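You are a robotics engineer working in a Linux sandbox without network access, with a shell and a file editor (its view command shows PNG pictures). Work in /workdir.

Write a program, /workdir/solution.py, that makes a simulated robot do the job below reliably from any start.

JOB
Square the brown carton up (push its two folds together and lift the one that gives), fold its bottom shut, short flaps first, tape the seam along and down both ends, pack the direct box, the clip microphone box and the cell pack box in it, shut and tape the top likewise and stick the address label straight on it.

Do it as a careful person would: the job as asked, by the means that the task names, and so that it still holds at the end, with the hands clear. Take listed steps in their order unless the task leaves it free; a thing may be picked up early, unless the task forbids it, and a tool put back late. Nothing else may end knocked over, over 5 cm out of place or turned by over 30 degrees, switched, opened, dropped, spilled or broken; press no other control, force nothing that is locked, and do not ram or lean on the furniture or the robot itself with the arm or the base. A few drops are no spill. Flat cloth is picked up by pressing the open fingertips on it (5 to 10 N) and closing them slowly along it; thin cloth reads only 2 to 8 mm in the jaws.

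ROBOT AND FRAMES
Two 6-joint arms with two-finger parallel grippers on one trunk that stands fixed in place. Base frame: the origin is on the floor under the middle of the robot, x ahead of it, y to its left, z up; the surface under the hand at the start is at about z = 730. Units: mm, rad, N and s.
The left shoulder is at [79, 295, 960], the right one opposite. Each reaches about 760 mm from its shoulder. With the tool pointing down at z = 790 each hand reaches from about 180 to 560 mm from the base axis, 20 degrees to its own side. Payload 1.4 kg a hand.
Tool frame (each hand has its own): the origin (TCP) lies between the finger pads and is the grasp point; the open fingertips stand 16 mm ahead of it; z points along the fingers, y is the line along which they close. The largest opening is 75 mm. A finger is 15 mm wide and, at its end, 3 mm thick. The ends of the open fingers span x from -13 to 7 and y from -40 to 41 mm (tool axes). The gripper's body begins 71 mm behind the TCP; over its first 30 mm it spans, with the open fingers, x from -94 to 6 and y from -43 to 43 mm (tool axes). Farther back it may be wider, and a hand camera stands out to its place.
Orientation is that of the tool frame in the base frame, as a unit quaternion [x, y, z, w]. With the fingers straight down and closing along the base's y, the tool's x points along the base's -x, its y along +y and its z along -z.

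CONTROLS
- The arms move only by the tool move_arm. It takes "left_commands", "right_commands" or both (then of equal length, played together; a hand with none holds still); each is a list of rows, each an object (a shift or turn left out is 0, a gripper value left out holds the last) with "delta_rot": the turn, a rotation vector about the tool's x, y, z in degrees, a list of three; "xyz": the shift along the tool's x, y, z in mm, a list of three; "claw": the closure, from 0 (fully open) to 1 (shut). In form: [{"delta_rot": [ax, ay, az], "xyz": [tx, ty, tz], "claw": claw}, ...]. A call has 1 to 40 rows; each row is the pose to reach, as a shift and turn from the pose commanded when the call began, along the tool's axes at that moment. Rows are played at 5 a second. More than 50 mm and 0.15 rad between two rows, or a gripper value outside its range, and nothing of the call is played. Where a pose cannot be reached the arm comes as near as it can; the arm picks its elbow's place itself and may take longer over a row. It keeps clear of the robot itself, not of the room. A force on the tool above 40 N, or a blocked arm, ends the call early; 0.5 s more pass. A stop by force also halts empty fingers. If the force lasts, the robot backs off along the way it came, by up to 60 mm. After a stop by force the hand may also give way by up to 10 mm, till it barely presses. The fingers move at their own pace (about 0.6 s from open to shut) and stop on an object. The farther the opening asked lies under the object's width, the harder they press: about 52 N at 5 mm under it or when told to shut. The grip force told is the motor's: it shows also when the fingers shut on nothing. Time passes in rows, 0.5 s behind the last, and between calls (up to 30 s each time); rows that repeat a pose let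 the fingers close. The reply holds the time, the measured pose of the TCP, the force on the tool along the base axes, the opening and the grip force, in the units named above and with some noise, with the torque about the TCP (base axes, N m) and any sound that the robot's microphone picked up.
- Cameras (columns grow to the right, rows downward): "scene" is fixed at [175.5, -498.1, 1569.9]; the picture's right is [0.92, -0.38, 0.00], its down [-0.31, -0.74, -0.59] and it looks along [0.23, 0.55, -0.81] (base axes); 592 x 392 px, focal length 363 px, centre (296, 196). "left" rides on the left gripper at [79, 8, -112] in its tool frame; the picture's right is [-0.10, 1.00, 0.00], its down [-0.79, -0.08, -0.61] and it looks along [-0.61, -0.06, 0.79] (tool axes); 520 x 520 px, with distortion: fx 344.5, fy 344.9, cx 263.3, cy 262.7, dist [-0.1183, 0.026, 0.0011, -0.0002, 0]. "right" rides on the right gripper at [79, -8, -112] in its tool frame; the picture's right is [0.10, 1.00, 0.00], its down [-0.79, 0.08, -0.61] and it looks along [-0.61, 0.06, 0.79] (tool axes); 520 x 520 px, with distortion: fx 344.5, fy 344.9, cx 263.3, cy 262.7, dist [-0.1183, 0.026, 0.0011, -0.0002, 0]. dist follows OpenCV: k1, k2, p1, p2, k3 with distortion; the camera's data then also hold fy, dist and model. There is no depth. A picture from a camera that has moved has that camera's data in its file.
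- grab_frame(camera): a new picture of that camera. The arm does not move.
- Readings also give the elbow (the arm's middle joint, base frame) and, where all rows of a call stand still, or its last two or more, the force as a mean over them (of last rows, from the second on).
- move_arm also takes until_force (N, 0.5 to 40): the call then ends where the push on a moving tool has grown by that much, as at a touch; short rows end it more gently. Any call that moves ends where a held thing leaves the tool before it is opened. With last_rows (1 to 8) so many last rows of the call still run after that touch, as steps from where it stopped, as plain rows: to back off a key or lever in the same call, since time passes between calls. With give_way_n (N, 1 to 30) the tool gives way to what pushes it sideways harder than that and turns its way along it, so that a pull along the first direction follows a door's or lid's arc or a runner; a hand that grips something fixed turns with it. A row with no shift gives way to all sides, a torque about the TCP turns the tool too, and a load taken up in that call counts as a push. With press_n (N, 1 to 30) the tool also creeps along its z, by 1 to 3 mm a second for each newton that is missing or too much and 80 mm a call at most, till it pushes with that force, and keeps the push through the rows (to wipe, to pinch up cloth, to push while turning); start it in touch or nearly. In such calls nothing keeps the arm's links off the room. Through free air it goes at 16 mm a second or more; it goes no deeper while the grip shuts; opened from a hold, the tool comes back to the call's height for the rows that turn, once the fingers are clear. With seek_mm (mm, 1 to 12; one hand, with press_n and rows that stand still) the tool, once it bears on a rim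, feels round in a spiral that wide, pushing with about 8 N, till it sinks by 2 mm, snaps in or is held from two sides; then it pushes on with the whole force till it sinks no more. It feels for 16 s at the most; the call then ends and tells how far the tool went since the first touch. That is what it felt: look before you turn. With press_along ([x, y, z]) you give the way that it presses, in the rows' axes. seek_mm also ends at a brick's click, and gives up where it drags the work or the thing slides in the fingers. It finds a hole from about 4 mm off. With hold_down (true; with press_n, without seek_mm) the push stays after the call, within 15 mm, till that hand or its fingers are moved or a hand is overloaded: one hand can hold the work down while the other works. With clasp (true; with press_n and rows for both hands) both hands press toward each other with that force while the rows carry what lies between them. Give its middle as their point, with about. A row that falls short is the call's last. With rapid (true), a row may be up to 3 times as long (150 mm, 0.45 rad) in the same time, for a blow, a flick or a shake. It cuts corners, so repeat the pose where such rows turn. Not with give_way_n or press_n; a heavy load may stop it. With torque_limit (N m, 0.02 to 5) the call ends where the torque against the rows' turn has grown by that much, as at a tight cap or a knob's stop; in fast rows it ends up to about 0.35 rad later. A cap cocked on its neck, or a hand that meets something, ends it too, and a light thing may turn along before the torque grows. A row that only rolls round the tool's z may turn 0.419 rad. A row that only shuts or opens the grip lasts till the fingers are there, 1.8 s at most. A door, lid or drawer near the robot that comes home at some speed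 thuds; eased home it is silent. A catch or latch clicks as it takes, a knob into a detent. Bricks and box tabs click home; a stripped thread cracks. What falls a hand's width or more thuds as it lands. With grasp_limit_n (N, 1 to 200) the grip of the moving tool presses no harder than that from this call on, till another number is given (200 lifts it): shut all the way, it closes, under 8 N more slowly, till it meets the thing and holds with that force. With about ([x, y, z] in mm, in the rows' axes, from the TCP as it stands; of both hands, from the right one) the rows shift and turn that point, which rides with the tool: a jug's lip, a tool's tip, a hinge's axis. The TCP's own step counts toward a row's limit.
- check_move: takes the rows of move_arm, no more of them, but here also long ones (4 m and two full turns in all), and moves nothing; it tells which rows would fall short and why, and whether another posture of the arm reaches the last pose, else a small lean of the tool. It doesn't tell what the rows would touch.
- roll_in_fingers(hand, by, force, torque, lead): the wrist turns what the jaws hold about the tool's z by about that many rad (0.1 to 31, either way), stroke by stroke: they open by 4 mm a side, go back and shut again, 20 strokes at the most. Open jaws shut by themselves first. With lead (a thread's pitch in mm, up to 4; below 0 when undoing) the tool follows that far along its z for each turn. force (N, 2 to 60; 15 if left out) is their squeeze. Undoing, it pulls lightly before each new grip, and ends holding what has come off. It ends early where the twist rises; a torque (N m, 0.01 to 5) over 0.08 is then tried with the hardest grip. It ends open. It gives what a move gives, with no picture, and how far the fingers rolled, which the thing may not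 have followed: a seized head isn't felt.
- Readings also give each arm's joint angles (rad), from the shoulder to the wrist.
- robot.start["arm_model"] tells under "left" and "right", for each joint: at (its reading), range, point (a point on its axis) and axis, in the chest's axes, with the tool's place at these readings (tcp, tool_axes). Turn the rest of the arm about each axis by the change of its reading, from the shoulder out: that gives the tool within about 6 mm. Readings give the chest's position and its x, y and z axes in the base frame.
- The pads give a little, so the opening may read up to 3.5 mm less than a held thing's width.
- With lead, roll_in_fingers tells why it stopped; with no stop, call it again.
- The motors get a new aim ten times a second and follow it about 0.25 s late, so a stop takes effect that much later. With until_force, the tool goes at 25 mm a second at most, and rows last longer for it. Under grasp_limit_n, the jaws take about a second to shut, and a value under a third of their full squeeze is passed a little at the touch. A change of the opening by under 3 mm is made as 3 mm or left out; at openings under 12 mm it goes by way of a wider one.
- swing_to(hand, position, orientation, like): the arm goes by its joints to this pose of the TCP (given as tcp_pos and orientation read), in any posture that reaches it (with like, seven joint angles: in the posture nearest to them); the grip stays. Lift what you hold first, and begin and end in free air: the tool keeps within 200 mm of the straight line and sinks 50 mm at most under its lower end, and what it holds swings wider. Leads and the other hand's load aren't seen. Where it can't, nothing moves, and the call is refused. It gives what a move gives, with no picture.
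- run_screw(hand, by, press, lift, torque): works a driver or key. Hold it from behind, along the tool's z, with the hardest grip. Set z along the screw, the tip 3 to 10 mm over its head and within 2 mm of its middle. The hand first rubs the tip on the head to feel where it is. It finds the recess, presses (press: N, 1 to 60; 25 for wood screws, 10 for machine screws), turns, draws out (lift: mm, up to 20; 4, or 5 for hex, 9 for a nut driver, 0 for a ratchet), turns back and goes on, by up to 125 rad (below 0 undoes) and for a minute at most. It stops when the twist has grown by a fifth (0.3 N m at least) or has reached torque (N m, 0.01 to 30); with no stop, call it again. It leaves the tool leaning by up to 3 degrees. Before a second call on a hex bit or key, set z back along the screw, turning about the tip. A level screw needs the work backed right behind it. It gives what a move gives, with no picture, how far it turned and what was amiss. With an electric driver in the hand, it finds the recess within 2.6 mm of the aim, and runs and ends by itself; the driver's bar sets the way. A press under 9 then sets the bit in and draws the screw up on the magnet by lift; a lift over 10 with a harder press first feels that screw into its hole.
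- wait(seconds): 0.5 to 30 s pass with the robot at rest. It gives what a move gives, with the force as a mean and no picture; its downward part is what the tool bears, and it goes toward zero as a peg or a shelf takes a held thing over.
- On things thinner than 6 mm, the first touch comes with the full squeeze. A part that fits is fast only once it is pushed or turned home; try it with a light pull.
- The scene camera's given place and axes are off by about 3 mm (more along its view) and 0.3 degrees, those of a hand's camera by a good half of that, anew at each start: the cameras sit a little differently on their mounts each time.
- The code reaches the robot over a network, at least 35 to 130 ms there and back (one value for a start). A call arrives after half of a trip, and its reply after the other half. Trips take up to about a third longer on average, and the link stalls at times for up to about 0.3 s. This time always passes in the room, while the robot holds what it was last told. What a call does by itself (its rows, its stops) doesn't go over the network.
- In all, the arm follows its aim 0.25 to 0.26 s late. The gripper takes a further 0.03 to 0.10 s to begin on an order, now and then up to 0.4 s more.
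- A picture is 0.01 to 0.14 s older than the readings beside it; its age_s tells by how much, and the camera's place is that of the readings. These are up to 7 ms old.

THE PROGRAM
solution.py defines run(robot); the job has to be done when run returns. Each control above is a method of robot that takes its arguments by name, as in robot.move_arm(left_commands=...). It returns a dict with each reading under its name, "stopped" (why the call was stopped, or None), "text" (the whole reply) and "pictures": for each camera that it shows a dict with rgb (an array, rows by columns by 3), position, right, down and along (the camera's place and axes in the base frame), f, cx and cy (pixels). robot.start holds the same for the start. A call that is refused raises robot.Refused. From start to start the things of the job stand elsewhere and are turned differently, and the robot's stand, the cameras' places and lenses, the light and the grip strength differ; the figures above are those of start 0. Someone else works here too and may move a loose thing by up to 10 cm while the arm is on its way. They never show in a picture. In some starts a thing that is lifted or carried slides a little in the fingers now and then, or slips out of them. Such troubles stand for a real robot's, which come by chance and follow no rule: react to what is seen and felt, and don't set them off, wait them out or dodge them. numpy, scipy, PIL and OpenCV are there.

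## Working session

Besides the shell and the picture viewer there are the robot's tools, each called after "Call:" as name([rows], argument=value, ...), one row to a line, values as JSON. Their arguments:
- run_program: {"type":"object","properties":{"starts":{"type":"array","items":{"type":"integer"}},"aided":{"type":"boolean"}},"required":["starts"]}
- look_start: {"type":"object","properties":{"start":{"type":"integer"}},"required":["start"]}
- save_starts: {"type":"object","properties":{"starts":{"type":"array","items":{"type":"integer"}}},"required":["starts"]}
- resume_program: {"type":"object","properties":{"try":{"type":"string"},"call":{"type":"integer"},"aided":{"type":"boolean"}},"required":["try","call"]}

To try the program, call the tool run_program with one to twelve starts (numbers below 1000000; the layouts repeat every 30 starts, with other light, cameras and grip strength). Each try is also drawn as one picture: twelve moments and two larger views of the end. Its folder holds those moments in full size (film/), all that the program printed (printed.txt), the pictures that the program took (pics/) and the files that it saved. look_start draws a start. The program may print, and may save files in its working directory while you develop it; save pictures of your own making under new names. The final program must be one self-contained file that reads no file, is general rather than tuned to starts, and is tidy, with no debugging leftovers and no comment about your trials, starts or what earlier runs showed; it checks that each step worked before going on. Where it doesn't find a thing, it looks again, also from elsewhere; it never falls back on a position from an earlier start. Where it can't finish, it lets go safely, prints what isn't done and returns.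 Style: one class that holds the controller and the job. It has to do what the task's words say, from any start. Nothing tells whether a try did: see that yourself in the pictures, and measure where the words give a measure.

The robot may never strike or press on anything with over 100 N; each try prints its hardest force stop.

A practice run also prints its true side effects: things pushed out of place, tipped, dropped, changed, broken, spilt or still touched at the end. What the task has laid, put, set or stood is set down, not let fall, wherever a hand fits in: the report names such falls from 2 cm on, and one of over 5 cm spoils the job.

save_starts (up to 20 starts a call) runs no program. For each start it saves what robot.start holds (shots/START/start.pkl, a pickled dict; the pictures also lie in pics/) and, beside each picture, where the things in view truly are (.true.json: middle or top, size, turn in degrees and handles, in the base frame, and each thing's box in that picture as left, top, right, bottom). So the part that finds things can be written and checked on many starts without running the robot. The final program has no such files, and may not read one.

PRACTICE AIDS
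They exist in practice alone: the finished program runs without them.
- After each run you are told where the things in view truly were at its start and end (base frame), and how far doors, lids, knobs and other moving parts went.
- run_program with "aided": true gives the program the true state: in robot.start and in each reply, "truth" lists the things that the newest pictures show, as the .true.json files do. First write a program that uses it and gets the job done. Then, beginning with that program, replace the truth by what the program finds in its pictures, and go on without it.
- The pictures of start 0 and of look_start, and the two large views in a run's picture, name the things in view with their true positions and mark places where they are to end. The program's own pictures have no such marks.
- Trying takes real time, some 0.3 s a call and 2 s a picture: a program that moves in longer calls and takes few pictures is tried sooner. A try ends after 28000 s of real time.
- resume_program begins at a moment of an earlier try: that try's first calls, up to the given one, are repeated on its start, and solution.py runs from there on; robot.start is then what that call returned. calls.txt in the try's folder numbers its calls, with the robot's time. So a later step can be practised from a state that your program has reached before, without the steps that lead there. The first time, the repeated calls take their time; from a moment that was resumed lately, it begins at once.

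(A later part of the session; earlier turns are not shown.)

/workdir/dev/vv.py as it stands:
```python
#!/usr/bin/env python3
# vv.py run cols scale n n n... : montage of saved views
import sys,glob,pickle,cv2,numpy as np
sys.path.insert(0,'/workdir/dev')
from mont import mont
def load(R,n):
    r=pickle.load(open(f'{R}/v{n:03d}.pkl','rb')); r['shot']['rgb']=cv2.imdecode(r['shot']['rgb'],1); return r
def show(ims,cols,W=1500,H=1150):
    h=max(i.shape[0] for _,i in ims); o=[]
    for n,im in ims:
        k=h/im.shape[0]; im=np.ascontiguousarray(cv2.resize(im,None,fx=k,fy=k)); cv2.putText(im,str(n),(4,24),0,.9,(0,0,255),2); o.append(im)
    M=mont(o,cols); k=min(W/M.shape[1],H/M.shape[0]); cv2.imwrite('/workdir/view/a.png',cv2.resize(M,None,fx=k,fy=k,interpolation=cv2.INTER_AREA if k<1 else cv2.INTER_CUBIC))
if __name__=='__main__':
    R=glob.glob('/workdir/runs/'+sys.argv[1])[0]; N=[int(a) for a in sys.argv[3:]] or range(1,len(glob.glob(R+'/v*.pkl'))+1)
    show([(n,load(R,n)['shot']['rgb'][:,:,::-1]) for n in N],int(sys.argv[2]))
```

```bash
cd /workdir; cat dev/b.py dev/dbg.py dev/t1.py dev/off.py; ls dev
```

```text
#!/usr/bin/env python3
# b.py final | b.py tN [run stage] : builds solution.py
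import sys,glob,base64,zlib,pickle
s=''.join(open(f).read() for f in sorted(glob.glob('/workdir/src/*.py')))
if sys.argv[1]!='final':
    s+=open('/workdir/dev/dbg.py').read()
    st='None'
    if len(sys.argv)>2:
        R=glob.glob(f'/workdir/runs/{int(sys.argv[2]):03d}_*')[0]; b=open(f'{R}/ck_{sys.argv[3]}.pkl','rb').read(); t=pickle.loads(b)['t']
        n=[int(l.split()[0]) for l in open(R+'/calls.txt') if l.split()[0].isdigit() and abs(float(l.split()[1])-t)<.06 and 'grab' not in l]
        print(R.split('/')[-1],'call',n); st=repr(base64.b64encode(zlib.compress(b)))
    s+=f'\nSTATE={st}\n'+open(f'/workdir/dev/{sys.argv[1]}.py').read()
open('/workdir/solution.py','w').write(s)


# ================================================================ dev only
import os, sys, pickle, base64, zlib, time, traceback
np.set_printoptions(suppress=True, linewidth=200, precision=1)
if os.path.exists('.link'): sys.stdout = open('log.txt', 'w', buffering=1)
KNOWN = {'stops so far', 'stopped', 'text', 't', 'truth', 'pictures', 'chest position', 'chest axes', 'heard'} | {h + k for h in HANDS for k in ('_tcp_pos', '_orientation', '_contact_force', '_wrist_torque', '_width', '_gripper_force', '_joint angles', '_elbow')}
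class Dbg(Packer):
    npic = 0; truth = {}; fresh = {}
    def log(self, *a): print(f"[{self.reply['t']:.0f}]", *a)
    def call(self, control, **a):
        r = super().call(control, **a)
        ex = {k: v for k, v in r.items() if k not in KNOWN and 'joints allow' not in k and 'mean force' not in k}
        if r.get('stopped'): self.log('STOP', str(r['stopped'])[:150], [f.name for f in traceback.extract_stack()[-7:-2]])
        elif ex: self.log('EXTRA', str(ex)[:200], [f.name for f in traceback.extract_stack()[-7:-2]])
        return r
    def picture(self, camera):
        r = self.robot.grab_frame(camera=camera); self.npic += 1
        self.fresh = {t['name']: t for t in r.get('truth', [])}; self.truth = {**self.truth, **self.fresh}
        shot = r['pictures'][camera]
        rec = dict(camera=camera, shot={**shot, 'rgb': cv2.imencode('.png', shot['rgb'])[1]}, reply={k: v for k, v in self.reply.items() if k not in ('pictures', 'truth', 'text')}, truth=self.fresh, error=copy.deepcopy(self.error), things=copy.deepcopy(self.things), where=[f.name for f in traceback.extract_stack()[-6:-1]])
        pickle.dump(rec, open(f'v{self.npic:03d}.pkl', 'wb'))
        v = self.view_of(camera, shot); v.n = self.npic
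        return v
def run(robot):
    d=Dbg(robot); t=time.process_time()
    for h in HANDS:
        p=d.pose(h)[0]; d.anchor(h); d.log('anchor',d.pose(h)[0]-p,d.reply['text'][:200] if h=='left' else '')
    pickle.dump({k:v for k,v in robot.start.items()},open('start.pkl','wb'))
    v=d.survey_views(); d.log(len(v),'views',time.process_time()-t)
# offline helpers: load the source and saved views
import sys,glob,pickle,cv2,numpy as np,time,copy
sys.path.insert(0,'/workdir/dev')
from vv import load,show
exec(compile(''.join(open(f).read() for f in sorted(glob.glob('/workdir/src/*.py'))),'/workdir/job_all.py','exec'))
open('/workdir/job_all.py','w').write(''.join(open(f).read() for f in sorted(glob.glob('/workdir/src/*.py'))))
np.set_printoptions(suppress=True,linewidth=200,precision=1)
def packer(R):
    class Rb: start=pickle.load(open(R+'/start.pkl','rb'))
    return Packer(Rb)
def views(P,R,N):
    V=[];T={}
    for n in N:
        r=load(R,n); P.reply=r['reply']; v=P.view_of(r['camera'],r['shot']); v.n=n; v.rec=r; V.append(v); T.update(r['truth'])
    return V,T
def draw(P,v,things=None,colour=None):
    im=cv2.cvtColor(v.hsv,cv2.COLOR_HSV2BGR); im=np.clip(im*170,0,255)
    if colour: im=.3*im+tint(v,colour)[0][...,None]*170
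    im[v.hidden>0]=im[v.hidden>0]*.6+(60,0,0); im=cv2.resize(im.astype('u1'),None,fx=2,fy=2)
    for t in (things if things is not None else list(P.things.values())+([P.table] if P.table else [])):
        for p in outline(v,t,4)[3]: cv2.circle(im,tuple(int(a) for a in (p*2+.5)*8),8,(0,0,255),-1,shift=3)
    return im
NAMES={'gun':'blue tape gun','feeder':'label feeder','leaflet':'carton leaflet',**{n:n for n in BOXES}}
def carton_truth(T):
    a=90
    for n,f in(('left wall',lambda v:v),('right wall',lambda v:v),('back wall',lambda v:180-v)):
        if 'brown carton '+n in T: a=f(T['brown carton '+n]['now'])
    e=vec(-cos(a),sin(a),0); W={'front':-70*e,'back':70*e,'left':vec(100,0,0),'right':vec(-100,0,0)}; M=[];Q=[]
    for w,m in W.items():
        t=T.get('brown carton' if w=='front' else f'brown carton {w} wall')
        if t: M.append(m+{'front':vec(0,-2,0),'back':vec(0,2,0),'left':2*np.cross(e,UP),'right':-2*np.cross(e,UP)}[w]); Q.append(t['centre'])
        for end,sg in(('top',1),('bottom',-1)):
            t=T.get(f'brown carton {w} {end} flap')
            if t: M.append(m+{'front':vec(0,-2,0),'back':vec(0,2,0),'left':2*np.cross(e,UP),'right':-2*np.cross(e,UP)}[w]+vec(0,0,sg*(51 if w in('front','back') else 47))); Q.append(t['pivot'])
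    M=np.array(M);Q=np.array(Q,float)
    if len(M)<3: return None
    R=Rotation.align_vectors(Q-Q.mean(0),M-M.mean(0))[0].as_matrix(); return Q.mean(0)-R@M.mean(0),R,a
b.py
base.py
cal.pkl
cal.txt
camerr.py
caps.py
dbg.py
dry.py
e1.py
e10.py
e11.py
e12.py
e13.py
e14.py
e15.py
e16.py
e17.py
e18.py
e19.py
e2.py
e20.py
e21.py
e22.py
e23.py
e24.py
e25.py
e26.py
e27.py
e28.py
e29.py
e3.py
e30.py
e31.py
e32.py
e33.py
e34.py
e35.py
e36.py
e37.py
e38.py
e4.py
e5.py
e6.py
e7.py
e8.py
e9.py
edges.pkl
fitcal.py
fitmodel.py
fitmodel2.py
fitmodel3.py
gmask.pkl
k1.py
k2.py
k3.py
k4.py
k5.py
k6.py
k7.py
k8.py
k9.py
kin0.py
l.sh
layouts.pkl
m.py
mk.py
mont.py
o1.py
o2.py
o3.py
o4.py
o5.py
o6.py
off.py
ortho.py
plotlay.py
s.sh
stiff.py
summ.py
summ2.py
t1.py
v.py
vv.py
```

```bash
cd /workdir; cat dev/base.py; for e in 14 18 19 20; do echo "#### e$e"; cat dev/e$e.py; done
```

```text
import numpy as np, cv2, pickle, os, time, json
from scipy.spatial.transform import Rotation as Rot
np.set_printoptions(suppress=True,linewidth=200,precision=2)
def rv(v): return Rot.from_rotvec(np.asarray(v,float)).as_matrix()
def rx(d):
    c,s=np.cos(np.radians(d)),np.sin(np.radians(d)); return np.array([[1,0,0],[0,c,-s],[0,s,c]])
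def ry(d):
    c,s=np.cos(np.radians(d)),np.sin(np.radians(d)); return np.array([[c,0,s],[0,1,0],[-s,0,c]])
def rz(d):
    c,s=np.cos(np.radians(d)),np.sin(np.radians(d)); return np.array([[c,-s,0],[s,c,0],[0,0,1]])
DOWN=np.diag([-1.,1,-1])
def A(*a): return np.array(a,float)
def unit(v): return v/np.linalg.norm(v)
SIDE={'left':1,'right':-1}
LO=A(-2.583,-1.536,0.035,-1.536,0.035,-2.059); HI=A(3.019,2.059,3.054,1.536,3.107,2.059)
def frames(h,q):
    """joint points, axes, tcp, R"""
    sg=-SIDE[h]; d=np.degrees(q)
    P=[A(60,300*SIDE[h],960)]; R=rz(sg*d[0]); X=[A(0,0,sg)]
    P.append(P[-1]+R@A(20,0,0)); X+= [R[:,1]]*3; R=R@ry(d[1])
    P.append(P[-1]+R@A(0,0,264)); R=R@ry(d[2]-90)
    P.append(P[-1]+R@A(245,0,60)); R=R@ry(d[3]-90)
    P.append(P[-1]+R@A(0,0,-74)); X.append(-sg*R[:,0]); R=R@rx(-sg*(d[4]-90))
    P.append(P[-1]); X.append(-sg*R[:,2]); R=R@rz(-sg*d[5])
    return np.array(P),np.array(X),P[-1]+R@A(-44,0,-166.3),R@DOWN
def fk(h,q): return frames(h,q)[2:]
def ik(h,p,R,flip=False):
    sg=-SIDE[h]; W=p-R@A(44,0,166.3)-A(60,300*SIDE[h],960)
    a=np.arctan2(W[1],W[0]); M=rz(-np.degrees(a))@R@DOWN
    z=M[:,2]; b=np.arcsin(np.clip(-z[1],-1,1)); pitch=np.arctan2(z[0],z[2])
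    N=rx(-np.degrees(b))@ry(-np.degrees(pitch))@M; c=np.arctan2(N[1,0],N[0,0])
    r=np.hypot(W[0],W[1])-20+74*np.sin(pitch); zz=W[2]+74*np.cos(pitch)
    L2=np.hypot(245,60); D=np.hypot(r,zz); ce=(D*D-264**2-L2**2)/(2*264*L2)
    if abs(ce)>1: return None
    e=np.arccos(ce); q2=np.arctan2(r,zz)-np.arctan2(L2*np.sin(e),264+L2*ce); q3=e+np.arctan2(60,245)
    q4=(pitch+np.pi-q2-q3+np.pi)%(2*np.pi)-np.pi
    return A(sg*a,q2,q3,q4,np.pi/2-sg*b,-sg*c)
def margin(h,p,R):
    q=ik(h,p,R)
    if q is None: return -1
    m=np.minimum(q-LO,HI-q); m[2]=min(m[2],q[2]-0.40)
    return m.min()
def tool(z,x=None,y=None):
    z=unit(np.asarray(z,float))
    if x is not None:
        x=unit(np.asarray(x,float)-z*np.dot(x,z)); y=np.cross(z,x)
    else:
        y=unit(np.asarray(y,float)-z*np.dot(y,z)); x=np.cross(y,z)
    return np.array([x,y,z]).T
def proj(c,P,R=None,p=None):
    if R is None: R=np.array([c['right'],c['down'],c['along']]).T
    if p is None: p=c['position']
    Q=(np.asarray(P)-p)@R; x=Q[...,0]/Q[...,2]; y=Q[...,1]/Q[...,2]
    if 'dist' in c:
        k1,k2,p1,p2,k3=c['dist']; r=x*x+y*y; g=1+k1*r+k2*r*r
        x,y=x*g+2*p1*x*y+p2*(r+2*x*x),y*g+p1*(r+2*y*y)+2*p2*x*y
    return np.stack([c['f']*x+c['cx'],c.get('fy',c['f'])*y+c['cy']],-1)
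import sys
if os.path.exists('.link'): sys.stdout=open('log.txt','w',buffering=1)
CAL={'left':(np.radians(A(-.55,1.28,-.5,3.4,-1.57,-.2)),np.radians(A(.04,-.7,0)),A(12.5,1.6,-3)),
     'right':(np.radians(A(.59,1.25,-.35,4.4,1.03,-.2)),np.radians(A(-.35,-.45,0)),A(18,-1.3,-.8))}
def tfk(h,q):
    dq,w,t=CAL[h]; p,R=fk(h,q+dq); B=A(60,300*SIDE[h],920); Rb=rv(w); return B+Rb@(p-B)+t,Rb@R
def tik(h,p,R):
    dq,w,t=CAL[h]; B=A(60,300*SIDE[h],920); Rb=rv(w); q=ik(h,Rb.T@(p-t-B)+B,Rb.T@R)
    return None if q is None else q-dq
def tmargin(h,p,R):
    q=tik(h,p,R)
    if q is None: return -1
    m=np.minimum(q-LO,HI-q); m[2]=min(m[2],q[2]-0.30)
    return m.min()
def tcam(h,c,last):
    p0=A(*last[h+'_tcp_pos']); R0=Rot.from_quat(last[h+'_orientation']).as_matrix()
    Rc=np.array([c['right'],c['down'],c['along']]).T
    R0=Rc@camR(h).T if False else R0
    p,R=tfk(h,ik(h,p0,R0)); return R@R0.T@Rc,p+R@R0.T@(c['position']-p0)
def lerp(a,b,t): return a[0]+(b[0]-a[0])*t,a[1]@rv(Rot.from_matrix(a[1].T@b[1]).as_rotvec()*t)
def gap(a,b,step,astep): return max(np.linalg.norm(a[0]-b[0])/step,Rot.from_matrix(a[1].T@b[1]).magnitude()/astep)
RESUME=None
LOUD=True
class Dev:
    def __init__(s,robot):
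        s.r=robot; s.last=robot.start; s.cmd={}; s.n=0; s.truth={}
        for h in SIDE: s.cmd[h]=s.pose(h)
        if RESUME: s.cmd={h:tfk(h,A(*RESUME[h])) for h in SIDE}
    def rpose(s,h): return np.array(s.last[h+'_tcp_pos'],float),Rot.from_quat(s.last[h+'_orientation']).as_matrix()
    def pose(s,h): return tfk(h,ik(h,*s.rpose(h)))
    def q(s,h): return np.delete(s.last[h+'_joint angles'],2)
    def F(s,h): return A(*s.last.get(h+'_mean force',s.last[h+'_contact_force']))
    def rows(s,h,poses,claw=None):
        p0,R0=fk(h,tik(h,*s.cmd[h])); out=[]
        for k,P in enumerate(poses):
            p,R=fk(h,tik(h,*P))
            d={'xyz':(R0.T@(p-p0)).tolist(),'delta_rot':np.degrees(Rot.from_matrix(R0.T@R).as_rotvec()).tolist()}
            if claw is not None: d['claw']=float(claw if np.isscalar(claw) else claw[k])
            out.append(d)
        return out
    def go(s,left=None,right=None,**kw):
        return s.path(None if left is None else [left],None if right is None else [right],**kw)
    def path(s,left=None,right=None,step=30,astep=0.11,claw={},hold=0,**kw):
        T={h:[s.cmd[h]]+list(t) for h,t in(('left',left),('right',right)) if t is not None}
        P={h:[] for h in T}
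        for i in range(len(next(iter(T.values())))-1):
            n=max(1,int(np.ceil(max(gap(t[i],t[i+1],step,astep) for t in T.values())-1e-6)))
            for h,t in T.items(): P[h]+=[lerp(t[i],t[i+1],k/n) for k in range(1,n+1)]
        return s.play({h:L+[L[-1]]*hold for h,L in P.items()},claw,**kw)
    def rel(s,h,v,**kw): return s.go(**{h:(s.cmd[h][0]+v,s.cmd[h][1])},**kw)
    def jgo(s,left=None,right=None,claw={},hold=0,**kw):
        T={h:t for h,t in(('left',left),('right',right)) if t is not None}
        for h,t in T.items():
            if tmargin(h,*t)<0: raise Exception(f'unreachable {h} {t[0]} {tik(h,*t)}')
        Q={h:(tik(h,*s.cmd[h]),tik(h,*t)) for h,t in T.items()}
        n=1
        while True:
            P={h:[tfk(h,a+(b-a)*k/n) for k in range(n+1)] for h,(a,b) in Q.items()}
            if all(gap(a,b,40,.13)<1 for L in P.values() for a,b in zip(L,L[1:])): break
            n+=1
        return s.play({h:L[1:]+[L[-1]]*hold for h,L in P.items()},claw,**kw)
    def play(s,P,claw={},**kw):
        n=len(next(iter(P.values())))
        for h in P:
            for p,R in P[h]:
                if tmargin(h,p,R)<0.0: raise Exception(f'unreachable {h} {p} {tik(h,p,R)}')
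        for i in range(0,n,40):
            a={h+'_commands':s.rows(h,P[h][i:i+40],claw.get(h) if np.isscalar(claw.get(h,0)) else claw[h][i:i+40]) for h in P}
            s.last=s.r.move_arm(**a,**kw); s.n+=1
            for h in P: s.cmd[h]=P[h][i:i+40][-1]
            if not s.last['stopped']: pickle.dump([(h,tik(h,*s.cmd[h]),ik(h,*s.rpose(h)),s.last[h+'_contact_force'],s.last[h+'_wrist_torque']) for h in P],open('stiff.pkl','ab'))
            if LOUD and s.last.get('heard'): print('   heard',s.last['heard'],s.last['t'])
            ex={k:v for k,v in s.last.items() if k not in KNOWN and 'joints allow' not in k and 'mean force' not in k}
            if ex and not s.last['stopped']: print('EXTRA',ex)
            if s.last['stopped']:
                print('STOP',s.last['stopped'][:90])
                for h in P: s.cmd[h]=s.pose(h)
            open('cmd.txt','a').write(json.dumps([s.last['t'],{h:tik(h,*s.cmd[h]).tolist() for h in SIDE}])+'\n')
            if s.last['stopped']: break
        return s.last
    def grip(s,h,c,n=1,**kw): return s.play({h:[s.cmd[h]]*n},{h:c},**kw)
    def wait(s,t): s.last=s.r.wait(seconds=t); s.n+=1
    def pic(s,c,name=None):
        r=s.r.grab_frame(camera=c); p=r['pictures'][c]; s.n+=1
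        if name:
            pickle.dump((r,s.last),open(name+'.pkl','wb')); cv2.imwrite(name+'.png',p['rgb'][:,:,::-1])
        if 'truth' in r: s.truth.update({t['name']:t for t in r['truth']}); s.fresh={t['name'] for t in r['truth']}
        return r
    def state(s):
        o='   '
        for n in sorted(s.fresh):
            t=s.truth[n]
            if 'now' in t: o+=' '+''.join(w[0] if w not in('front','back') else w[0].upper() for w in n.split()[2:])+f"={t['now']:.0f}"
        k=carton(s)
        if k: o+=f" C{k[0].round(0)} U{k[1][:,0]} H{k[1][:,2]}".replace('. ',' ')
        print(o)
    def snap(s,name,cams=('scene',),hands=('left','right')):
        s.show(name,hands); fr=set()
        for c in cams: s.pic(c,name+'_'+c[0]); fr|=s.fresh
        s.fresh=fr; s.state()
    def show(s,tag='',hands=('left','right')):
        o=f"{tag} n={s.n} t={s.last['t']:.1f}"
        for h in hands:
            p,R=s.pose(h); c,Rc=s.cmd[h]
            o+=f" | {h[0]} p={p.round(0)} e={(p-c).round(0)} er={np.degrees(Rot.from_matrix(R@Rc.T).magnitude()):.1f} F={s.F(h).round(0)} w={s.last[h+'_width']}"
        print(o.replace('. ',' ').replace('.]',']'))
KNOWN={'stops so far','stopped','text','t','truth','pictures','chest position','chest axes'}|{h+k for h in SIDE for k in('_tcp_pos','_orientation','_contact_force','_wrist_torque','_width','_gripper_force','_joint angles','_elbow')}
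CAMP={'left':A(79,8,-112),'right':A(79,-8,-112)}
def camR(h):
    s=SIDE[h]; al=unit(A(-0.61,-0.061*s,0.79)); ri=unit(A(-0.0995*s,0.995,0)); ri=unit(ri-al*(ri@al)); return np.array([ri,np.cross(al,ri),al]).T
def look(h,target,dist,R,px=(0,-0.42)):
    d=R@camR(h)@unit(A(px[0],px[1],1))
    return np.asarray(target,float)-d*dist-R@CAMP[h],R
def radial(h,p): return np.degrees(np.arctan2(p[1]-300*SIDE[h],p[0]-60))

def tip(p,R,off=(0,0,16)): return np.asarray(p,float)-R@np.asarray(off,float),R
HOME={h:(A(250,400*SIDE[h],1000),rz(28*SIDE[h])@DOWN) for h in SIDE}
ROLLER=A(141.5,-50.5,0)
def gunR(psi,alpha):
    """upright gun pulled along azimuth psi with the handle raised by alpha"""
    s=A(np.cos(np.radians(psi)),np.sin(np.radians(psi)),0); a=np.radians(alpha); z=A(0,0,1)
    X=-(s*np.cos(a)+z*np.sin(a)); Y=z*np.cos(a)-s*np.sin(a); return np.array([X,Y,np.cross(X,Y)]).T
def held(roller,Rg,G): return roller+Rg@(G[0]-ROLLER),Rg@G[1]

KJ=A(300,300,300,13,13.3,10)
def torq(h,q,pt,F,M=None):
    P,X,_,_=frames(h,q); t=np.array([X[j]@np.cross((pt-P[j])/1000,F) for j in range(6)])
    return t if M is None else t+X@M
def push(h,pose,*loads):
    """command that makes the tool rest at pose while it exerts forces F at points pt"""
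    q=tik(h,*pose)
    if q is None: raise Exception(f'unreachable {h} {pose[0]}')
    off=fk(h,q)[0]-pose[0]
    return tfk(h,q+sum(torq(h,q,pt+off,F) for pt,F in loads)/KJ)
def gunpose(pose,G):
    Rg=pose[1]@G[1].T; return pose[0]-Rg@(G[0]-ROLLER),Rg
def carton(d):
    """centre, axes (U toward left wall, V toward back, H toward top), shear angle from truth"""
    T={n:d.truth[n] for n in d.fresh}; a=90
    for n,f in(('left wall',lambda v:v),('right wall',lambda v:v),('back wall',lambda v:180-v)):
        if 'brown carton '+n in T: a=f(T['brown carton '+n]['now'])
    c,s=np.cos(np.radians(a)),np.sin(np.radians(a)); e=A(-c,s,0)
    W={'front':-70*e,'back':70*e,'left':A(100,0,0),'right':A(-100,0,0)}; M=[];P=[]
    for w,m in W.items():
        t=T.get('brown carton' if w=='front' else f'brown carton {w} wall')
        if t: M.append(m); P.append(t['centre'])
        for end,sg in(('top',1),('bottom',-1)):
            t=T.get(f'brown carton {w} {end} flap')
            if t: M.append(m+A(0,0,sg*(51 if w in('front','back') else 47))); P.append(t['pivot'])
    M=np.array(M);P=np.array(P,float)
    if len(M)<3: return None
    R=Rot.align_vectors(P-P.mean(0),M-M.mean(0))[0].as_matrix(); return P.mean(0)-R@M.mean(0),R,a
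def clasp(h,c,phi,beta,half=100,yaw=0):
    s=SIDE[h]; t=np.radians(phi); b=np.radians(beta)
    u=A(np.sin(t),0,-np.cos(t)); n=A(0,-s,0); z=n*np.cos(b)+u*np.sin(b)
    R=rz(yaw)@tool(z,x=u*np.cos(b)-n*np.sin(b))
    return tip(A(*c)-rz(yaw)@n*half,R,(6 if beta<0 else -9,0,16))
def cshow(d):
    k=carton(d)
    if k: print('    C',k[0].round(0),'U',k[1][:,0],'H',k[1][:,2],'a',k[2])
    return k
def fork(edge,pitch,gam,depth,low=0):
    B=ry(90-pitch); R=tool(B@rz(gam)@A(1,0,0),y=B@A(0,0,-1))
    return edge+R@A(0,-low,depth-16),R
def stand(d):
    """centre and yaw frame (x across, y along the seam) of the standing carton"""
    d.pic('scene'); c,Q,a=carton(d); U=Q[:,0]*np.sign(Q[1,0]); return c,rz(np.degrees(np.arctan2(-U[0],U[1])))
def side(h,lean,pit=10):
    s=SIDE[h]; l=np.radians(lean); return ry(-pit)@tool(A(0,-s*np.sin(l),-np.cos(l)),x=A(0,s*np.cos(l),-np.sin(l)))
GX=-42
G1=(A(GX-30,-17,-2),DOWN); G2=(A(GX,-17,-2),rz(180)@DOWN)
def lying(c,yaw,G,up=0): R=rz(yaw); return A(c[0],c[1],759+up)+R@G[0],R@G[1]
def takegun(d):
    d.pic('scene'); t=d.truth['blue tape gun']; c=A(*t['centre']); yaw=t['yaw']
    d.jgo(right=lying(c,yaw,G1,110),claw={'right':.1}); d.go(right=lying(c,yaw,G1),step=15,hold=1); d.grip('right',1,2,grasp_limit_n=200)
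    p=lying(c,yaw,G1)[0]+A(20,20,0); y2=radial('right',p)+88; c2=p-rz(y2)@G1[0]
    W=lambda P,cc,y:push('right',P,(A(cc[0],cc[1],759)+rz(y)@A(25,0,0),A(0,0,3.5)))
    d.go(right=W(lying(c,yaw,G1,15),c,yaw),step=8); d.go(right=W(lying(c2,y2,G1,15),c2,y2)); d.go(right=lying(c2,y2,G1),step=5,hold=1); d.grip('right',.1,3)
    d.go(right=lying(c2,y2,G1,70)); d.jgo(right=lying(c2,y2,G2,70)); d.pic('scene'); t=d.truth['blue tape gun']; print(c2,y2,t['centre'],t['yaw'])
    if abs(t['yaw']-y2)<15: c2=A(*t['centre']); y2=t['yaw']
    d.go(right=lying(c2,y2,G2,-3),step=15,hold=1); d.grip('right',1,3)
    d.go(right=W(lying(c2,y2,G2,120),c2,y2),step=15)
def gun(p,Rg,F=None,W=3.5):
    """command for the roller at p pressing with F"""
    L=[(p+Rg@(A(25,0,0)-ROLLER),A(0,0,W))]+([(p,F)] if F is not None else [])
    return push('right',held(p,Rg,G2),*L)
def gshow(d):
    r,Rg=gunpose(d.pose('right'),G2); t=d.truth['blue tape gun']; r2=A(*t['centre'])+Rg@ROLLER
    print('    roller',r.round(0),'true~',r2.round(0),'al',round(np.degrees(np.arcsin(-Rg[2,0])),1))
class Tape:
    def __init__(s,d):
        s.d=d; s.c,s.Y=stand(d); s.top=s.c+A(0,0,55); s.psi=90+np.degrees(np.arctan2(s.Y[1,0],s.Y[0,0])); s.corr=A(0,0,0)
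    def where(s):
        r,Rg=gunpose(s.d.pose('right'),G2); return s.Y.T@(r-s.top),np.degrees(np.arctan2(-Rg[2,0],-(s.Y.T@Rg)[1,0]))
    def to(s,y,z,al,Fy=0,Fz=0,n=1,step=8,tag=None):
        p=A(3,y,z); F=A(0,Fy,Fz)
        for k in range(n):
            r=s.d.go(right=gun(s.top+s.Y@(p+s.corr),gunR(s.psi,al),s.Y@F),step=step,hold=1)
            e=p-s.where()[0]
            if Fy: e[1]=0
            if Fz: e[2]=0
            s.corr+=np.clip(.6*e,-6,6)
        w=s.where(); s.d.pic('scene',tag and tag+'_s'); k=carton(s.d); T=s.d.truth
        print(f"{tag or ''} {y} {z} -> {w[0].round(0)} al{w[1]:.0f} corr{s.corr.round(0)} F{s.d.F('right').round(0)} {r.get('heard','')} C{k[0].round(0)} H{k[1][:2,2]}".replace('. ',' ').replace('.]',']'),*[f"{T.get('brown carton '+f+' top flap',{'now':-1})['now']:.0f}" for f in('front','back')])
KNOWN.add('heard')
def strad(h,c,pitch,lean,half=104,yaw=0,w=75):
    s=SIDE[h]; R=rz(yaw)@ry(-pitch)@rx(-s*lean)@DOWN
    return tip(c+rz(yaw)@A(0,s*half,0),R,(-1.5,s*w/2,16))
def yawof(Y): return np.degrees(np.arctan2(Y[1,0],Y[0,0]))
def slide(d,c1,yaw1,z=812,F=8):
    c,Y=stand(d); yaw=yawof(Y)
    def S(c,yaw,F,out=0,up=0):
        o={}; p=A(c[0],c[1],z+up)+rz(yaw)@A(-44,0,0)
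        for h in SIDE:
            n=rz(yaw)@A(0,-SIDE[h],0); o[h]=push(h,strad(h,p,52,42,104+out-.35*F,yaw),(p-n*104,n*F))
        return o
    d.jgo(**S(c,yaw,0,18,130),claw={'left':0,'right':0}); d.go(**S(c,yaw,0,15)); d.go(**S(c,yaw,0,3),step=10); d.go(**S(c,yaw,F),step=6,hold=1)
    d.go(**S(c1,yaw1,F),step=15,hold=1); d.go(**S(c1,yaw1,0),step=6); d.go(**S(c1,yaw1,0,15)); d.go(**S(c1,yaw1,0,18,130))
DIM={'direct box':(100,50,36),'clip microphone box':(110,44,32),'cell pack box':(62,52,30)}
def grasp(c,az,name,off,th=0,up=0,lean=0):
    R=rz(az-90)@ry(lean)@rx(th)@rz(-90)@DOWN
    return tip(c+rz(az)@A(off,0,0)+A(0,0,DIM[name][2]-11+up),R,(-1.5,0,16))
def pick(d,name,off,th=0,az=None):
    t=d.truth[name]; c=A(*t['centre'][:2],730); y=t['yaw']
    az=max((y,y+180),key=lambda a:tmargin('left',*grasp(c,a,name,off,th))) if az is None else az
    w=DIM[name][1]
    d.jgo(left=grasp(c,az,name,off,th,70),claw={'left':max(0,1-(w+16)/75)}); d.go(left=grasp(c,az,name,off,th),step=15,hold=2)
    d.grip('left',1,3,grasp_limit_n=18); d.go(left=grasp(c,az,name,off,th,80),step=15,hold=3); d.show(name,['left'])
def park(d,n,c,az,off,th=0):
    d.truth[n]=dict(centre=c,yaw=az)
    P=lambda u:grasp(c,az,n,off,th,u); d.jgo(left=P(60)); d.go(left=P(-1),step=10,hold=1); d.grip('left',0,2); d.go(left=P(80))
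#### e14
EDGE={'left':A(0,-3,16),'right':A(0,-30,16)}; TH={'left':6,'right':3}
def edge(d,h): p,T=d.pose(h); return p+T@EDGE[h]
def trial(d,name,ll,lr,zr,lift=12,Fs=(3,6,10,14,18,22)):
    d.pic('scene'); c,Q,a=carton(d); U=unit(Q[:,0]*A(1,1,0)); Y=rz(np.degrees(np.arctan2(-U[0],U[1]))); c=A(c[0],c[1],0)
    T={'left':Y@rx(-ll)@DOWN,'right':Y@rx(lr)@DOWN}; Z={'left':6*np.sin(np.radians(ll))-1,'right':zr}; off={h:A(0,0,0) for h in SIDE}
    def P(h,dy,z): return tip(c+SIDE[h]*U*(174+dy)+A(0,0,730+z)+off[h],T[h],EDGE[h])
    def both(dy,z,**k): d.go(**{h:P(h,dy,z[h] if isinstance(z,dict) else z) for h in SIDE},**k)
    d.jgo(left=P('left',10,70),right=P('right',10,70),claw={'right':.2,'left':1})
    both(8,18); both(8,-1,step=4,hold=1)
    z0={h:edge(d,h)[2]-TH[h]*abs(d.pose(h)[1][2,1])+.5 for h in SIDE}; o=name+f" z0 {z0['left']:.1f} {z0['right']:.1f}"
    for h in SIDE: off[h][2]=z0[h]-730
    off['left']-=U*5
    both(6,{h:Z[h]+4 for h in SIDE},step=5); both(2,Z,step=3,hold=1)
    off['right'][2]+=z0['right']+zr-edge(d,'right')[2]
    for dy in np.arange(0,-12,-1.5):
        hh=edge(d,'right')[2]-z0['right']
        both(dy,Z,step=2,hold=1)
        lag=(d.cmd['right'][0]+d.cmd['right'][1]@EDGE['right']-edge(d,'right'))@U
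        if lag>2.2: break
    o+=f" dy{dy} h {edge(d,'left')[2]-z0['left']:.1f} {hh:.1f}>{edge(d,'right')[2]-z0['right']:.1f}"
    E={h:edge(d,h) for h in SIDE}
    def Pf(h,F,up): p=E[h]-SIDE[h]*U*(.35*F+up**2/690)+A(0,0,up); return push(h,tip(p,T[h],EDGE[h]),(p,-SIDE[h]*U*F-A(0,0,2+.1*F)*(h=='left')))
    for F in Fs:
        d.go(left=Pf('left',F,0),right=Pf('right',F,lift*min(1,max(0,F-3)/7)),step=4,hold=1); d.pic('scene'); c2,Q2,a=carton(d)
        e=Q2.T@(edge(d,'right')-A(0,0,z0['right']-730)-c2); f=Q2.T@(edge(d,'left')-A(0,0,z0['left']-730)-c2)
        o+=f" | F{-d.F('right')@U:.0f} a{a:.1f} r{e[1]-2.4:.0f} l{f[1]+2.4:.0f}"
        if a>4 or (F>5 and -d.F('right')@U<1.5): break
    print(o)
    return E,U,T,off
def run(robot):
    d=Dev(robot)
    d.jgo(left=tip(A(410,35,850),DOWN),right=tip(A(438,-345,850),DOWN),claw={'right':1,'left':1})
    d.go(left=tip(A(410,35,745),DOWN)); d.go(left=tip(A(415,260,745),DOWN),step=12); d.go(left=tip(A(425,200,820),DOWN))
    R=rz(-20)@ry(-15)@DOWN
    d.jgo(left=tip(A(528,18,820),R)); d.go(left=tip(A(528,18,746),R)); d.go(left=tip(A(515,170,746),R),step=12);  d.go(left=tip(A(500,150,850),R))
    E,U,T,off=trial(d,'pop',33,30,9.5); Z=A(0,0,1); a0=carton(d)[2]; foot=A(*E['right'][:2],734)+U*143
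    def st(a,sh,F,g):
        c,s=np.cos(np.radians(a)),np.sin(np.radians(a)); p=foot-U*sh-U*(141*c+2*s)+Z*(140*s-g); l=E['left']-U*(sh+.35*F)
        b=np.radians(a*.41); f=U*np.cos(b)+Z*np.sin(b)
        return push('left',tip(l,T['left'],EDGE['left']),(l,-U*F-Z*1.5)),push('right',tip(p,T['right'],EDGE['right']),(p,f*F))
    S=[st(a,0,np.interp(a,(7,20,37,65,90),(16,16,9,5,3.5)),np.interp(a,(15,90),(0,3))) for a in np.linspace(12,90,14)]
    for k in(3,7,14):
        d.path(left=[s[0] for s in S[{3:0,7:3,14:7}[k]:k]],right=[s[1] for s in S[{3:0,7:3,14:7}[k]:k]],step=10,hold=1); d.snap(f'a{k}',('scene','right'))
    def P(a,lean,N=6,H=2,up=0):
        c,s=np.cos(np.radians(a)),np.sin(np.radians(a)); p=foot-U*(140*c+2)+Z*(140*s+up)
        return push('right',tip(p,rx(lean)@DOWN,EDGE['right']),(p,U*H-Z*N))
    T=rx(-33)@DOWN
    d.go(right=P(95,30))
    d.go(left=tip(A(438,40,745),T)); d.go(left=tip(A(438,140,790),T)); d.jgo(left=HOME['left']); d.snap('a',hands=['right'])
    a=95
    for top in(135,150):
        d.path(right=[P(b,np.interp(b,(100,130),(30,12))) for b in np.linspace(a,top,6)],step=10,hold=2); d.snap(f'p{top}',hands=['right'])
        a=top-58
        d.path(right=[P(b,np.interp(b,(100,130),(30,12)),4,0) for b in np.linspace(top,a,8)],step=10,hold=2); d.snap(f'q{top}',hands=['right'])
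    d.go(right=P(a,30,0,0,10)); d.rel('right',A(0,-80,10)); d.snap('r'); d.wait(20); d.snap('r2')
#### e18
def fork(edge,pitch,gam,depth,low=0):
    """right tool with the flap edge depth mm inside the tips and low mm under the middle"""
    B=ry(90-pitch); R=tool(B@rz(gam)@A(1,0,0),y=B@A(0,0,-1))
    return edge+R@A(0,-low,depth-16),R
def run(robot):
    d=Dev(robot); d.pic('scene'); c,Q,_=carton(d)
    def E(a,c): return c+ry(a)@A(-121,0,72)
    piv=c+A(121,0,-74)
    def C(a): return piv-ry(a)@A(121,0,-74)
    e0=E(0,c); g=20
    d.jgo(right=(A(330,-240,950),DOWN),claw={'right':.4})
    d.jgo(right=fork(e0,58,g,-35,5))
    d.go(right=fork(e0,58,g,28,5),step=10,hold=1); d.snap('a',('scene','right'),['right'])
    d.path(right=[fork(E(a,C(a)),58,g,28,np.interp(a,(0,10),(5,18))) for a in(0,4,10,17,24,32)],step=12,hold=1); d.snap('b',('scene','right'),['right'])
    d.play({'right':[lerp(d.cmd['right'],fork(E(32,C(32)),58,g,28,0),k/5) for k in range(1,6)]},{'right':list(np.linspace(.5,1,5))},grasp_limit_n=15); d.grip('right',1,3); d.snap('c',('scene','right'),['right'])
    c1=A(440,-110,851); L=[]
    for t in np.linspace(0,1,8):
        a=32+58*t; cc=C(32)+(c1-C(32))*min(1,t*1.5); cc[2]=C(a)[2]+10*min(1,4*t)
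        L.append(fork(E(a,cc),90-a,g,28))
    d.path(right=L[:4],hold=1); d.snap('d',hands=['right'])
    d.path(right=L[4:],hold=1); d.snap('e',hands=['right'])
    d.go(right=fork(E(90,c1),0,g,28),step=4,hold=1); d.snap('f',hands=['right'])
    d.grip('right',.6,3); d.go(right=fork(E(90,c1),20,g,-10)); d.jgo(right=(A(330,-340,990),DOWN)); d.snap('g',hands=['right'])
#### e19
def run(robot):
    d=Dev(robot)
    d.grip('right',.6,3); p,R=d.cmd['right']; d.go(right=(p+A(0,0,45),ry(-20)@R)); d.go(right=(A(470,-270,1010),ry(-25)@R)); d.jgo(right=(A(440,-255,985),side('right',50)),claw={'right':1})
    c,Y=stand(d); d.snap('s',hands=['right'])
    def S(h,a,F=0,r=56,out=0):
        s=SIDE[h]; t=np.radians(a); al=A(0,-s*np.sin(t),np.cos(t)); n=A(0,s*np.cos(t),np.sin(t))
        p=c+Y@(A(0,s*102,47)+al*r+n*(2+out)); R=Y@side(h,np.interp(a,(0,90,135),(52,45,36)))
        return push(h,tip(p,R,(np.interp(a,(35,60),(-9,6)),0,16)),(p,-Y@n*F))
    d.jgo(left=S('left',0,0,110,60),claw={'left':1}); d.go(**{h:S(h,0,0,56,25) for h in SIDE}); d.go(**{h:S(h,0,0,56,2) for h in SIDE},step=8,hold=1); d.snap('a')
    a=0
    for top in(45,90,120,135):
        d.path(**{h:[S(h,b,min(5,1+b/4)) for b in np.linspace(a,top,7)[1:]] for h in SIDE},step=10,hold=2); d.snap(f'f{top}'); a=top
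        if top>=120:
            a=65; d.path(**{h:[S(h,b,0) for b in np.linspace(top,a,7)[1:]] for h in SIDE},step=10,hold=2); d.snap(f'g{top}')
    d.go(**{h:(d.cmd[h][0]+A(0,SIDE[h]*60,60),d.cmd[h][1]) for h in SIDE}); d.snap('h')
#### e20
def run(robot):
    d=Dev(robot); c,Y=stand(d)
    def Lg(h,a,F=0,r=56,out=0,up=0):
        s=SIDE[h]; t=np.radians(a); al=A(-s*np.sin(t),0,np.cos(t)); n=A(s*np.cos(t),0,np.sin(t))
        p=c+Y@(A(s*72,s*4,51+up)+al*r+n*(2+out+5*np.cos(t))); R=Y@side(h,52,8)
        return push(h,tip(p,R,(6*np.sin(t),0,16)),(p,-Y@n*F))
    d.go(**{h:(d.cmd[h][0]+A(0,SIDE[h]*50,65),d.cmd[h][1]) for h in SIDE})
    d.go(**{h:(d.cmd[h][0]+Y@A(SIDE[h]*100,0,0),Lg(h,0)[1]) for h in SIDE}); d.go(**{h:Lg(h,0,0,56,18) for h in SIDE}); d.go(**{h:Lg(h,0,0,56,2) for h in SIDE},step=8,hold=1); d.snap('a')
    a=0
    for top in(30,45,60,80,90,100):
        d.path(**{h:[Lg(h,b,min(6,1+b/4)) for b in np.linspace(a,top,4)[1:]] for h in SIDE},step=10,hold=2); d.snap(f'f{top}'); a=top
        if abs(d.F('right')).max()>11: return
    d.path(**{h:[Lg(h,b,0) for b in np.linspace(a,35,7)[1:]] for h in SIDE},step=10,hold=2); d.snap('g')
    d.go(**{h:(d.cmd[h][0]+A(0,SIDE[h]*80,40),d.cmd[h][1]) for h in SIDE}); d.snap('h')
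```

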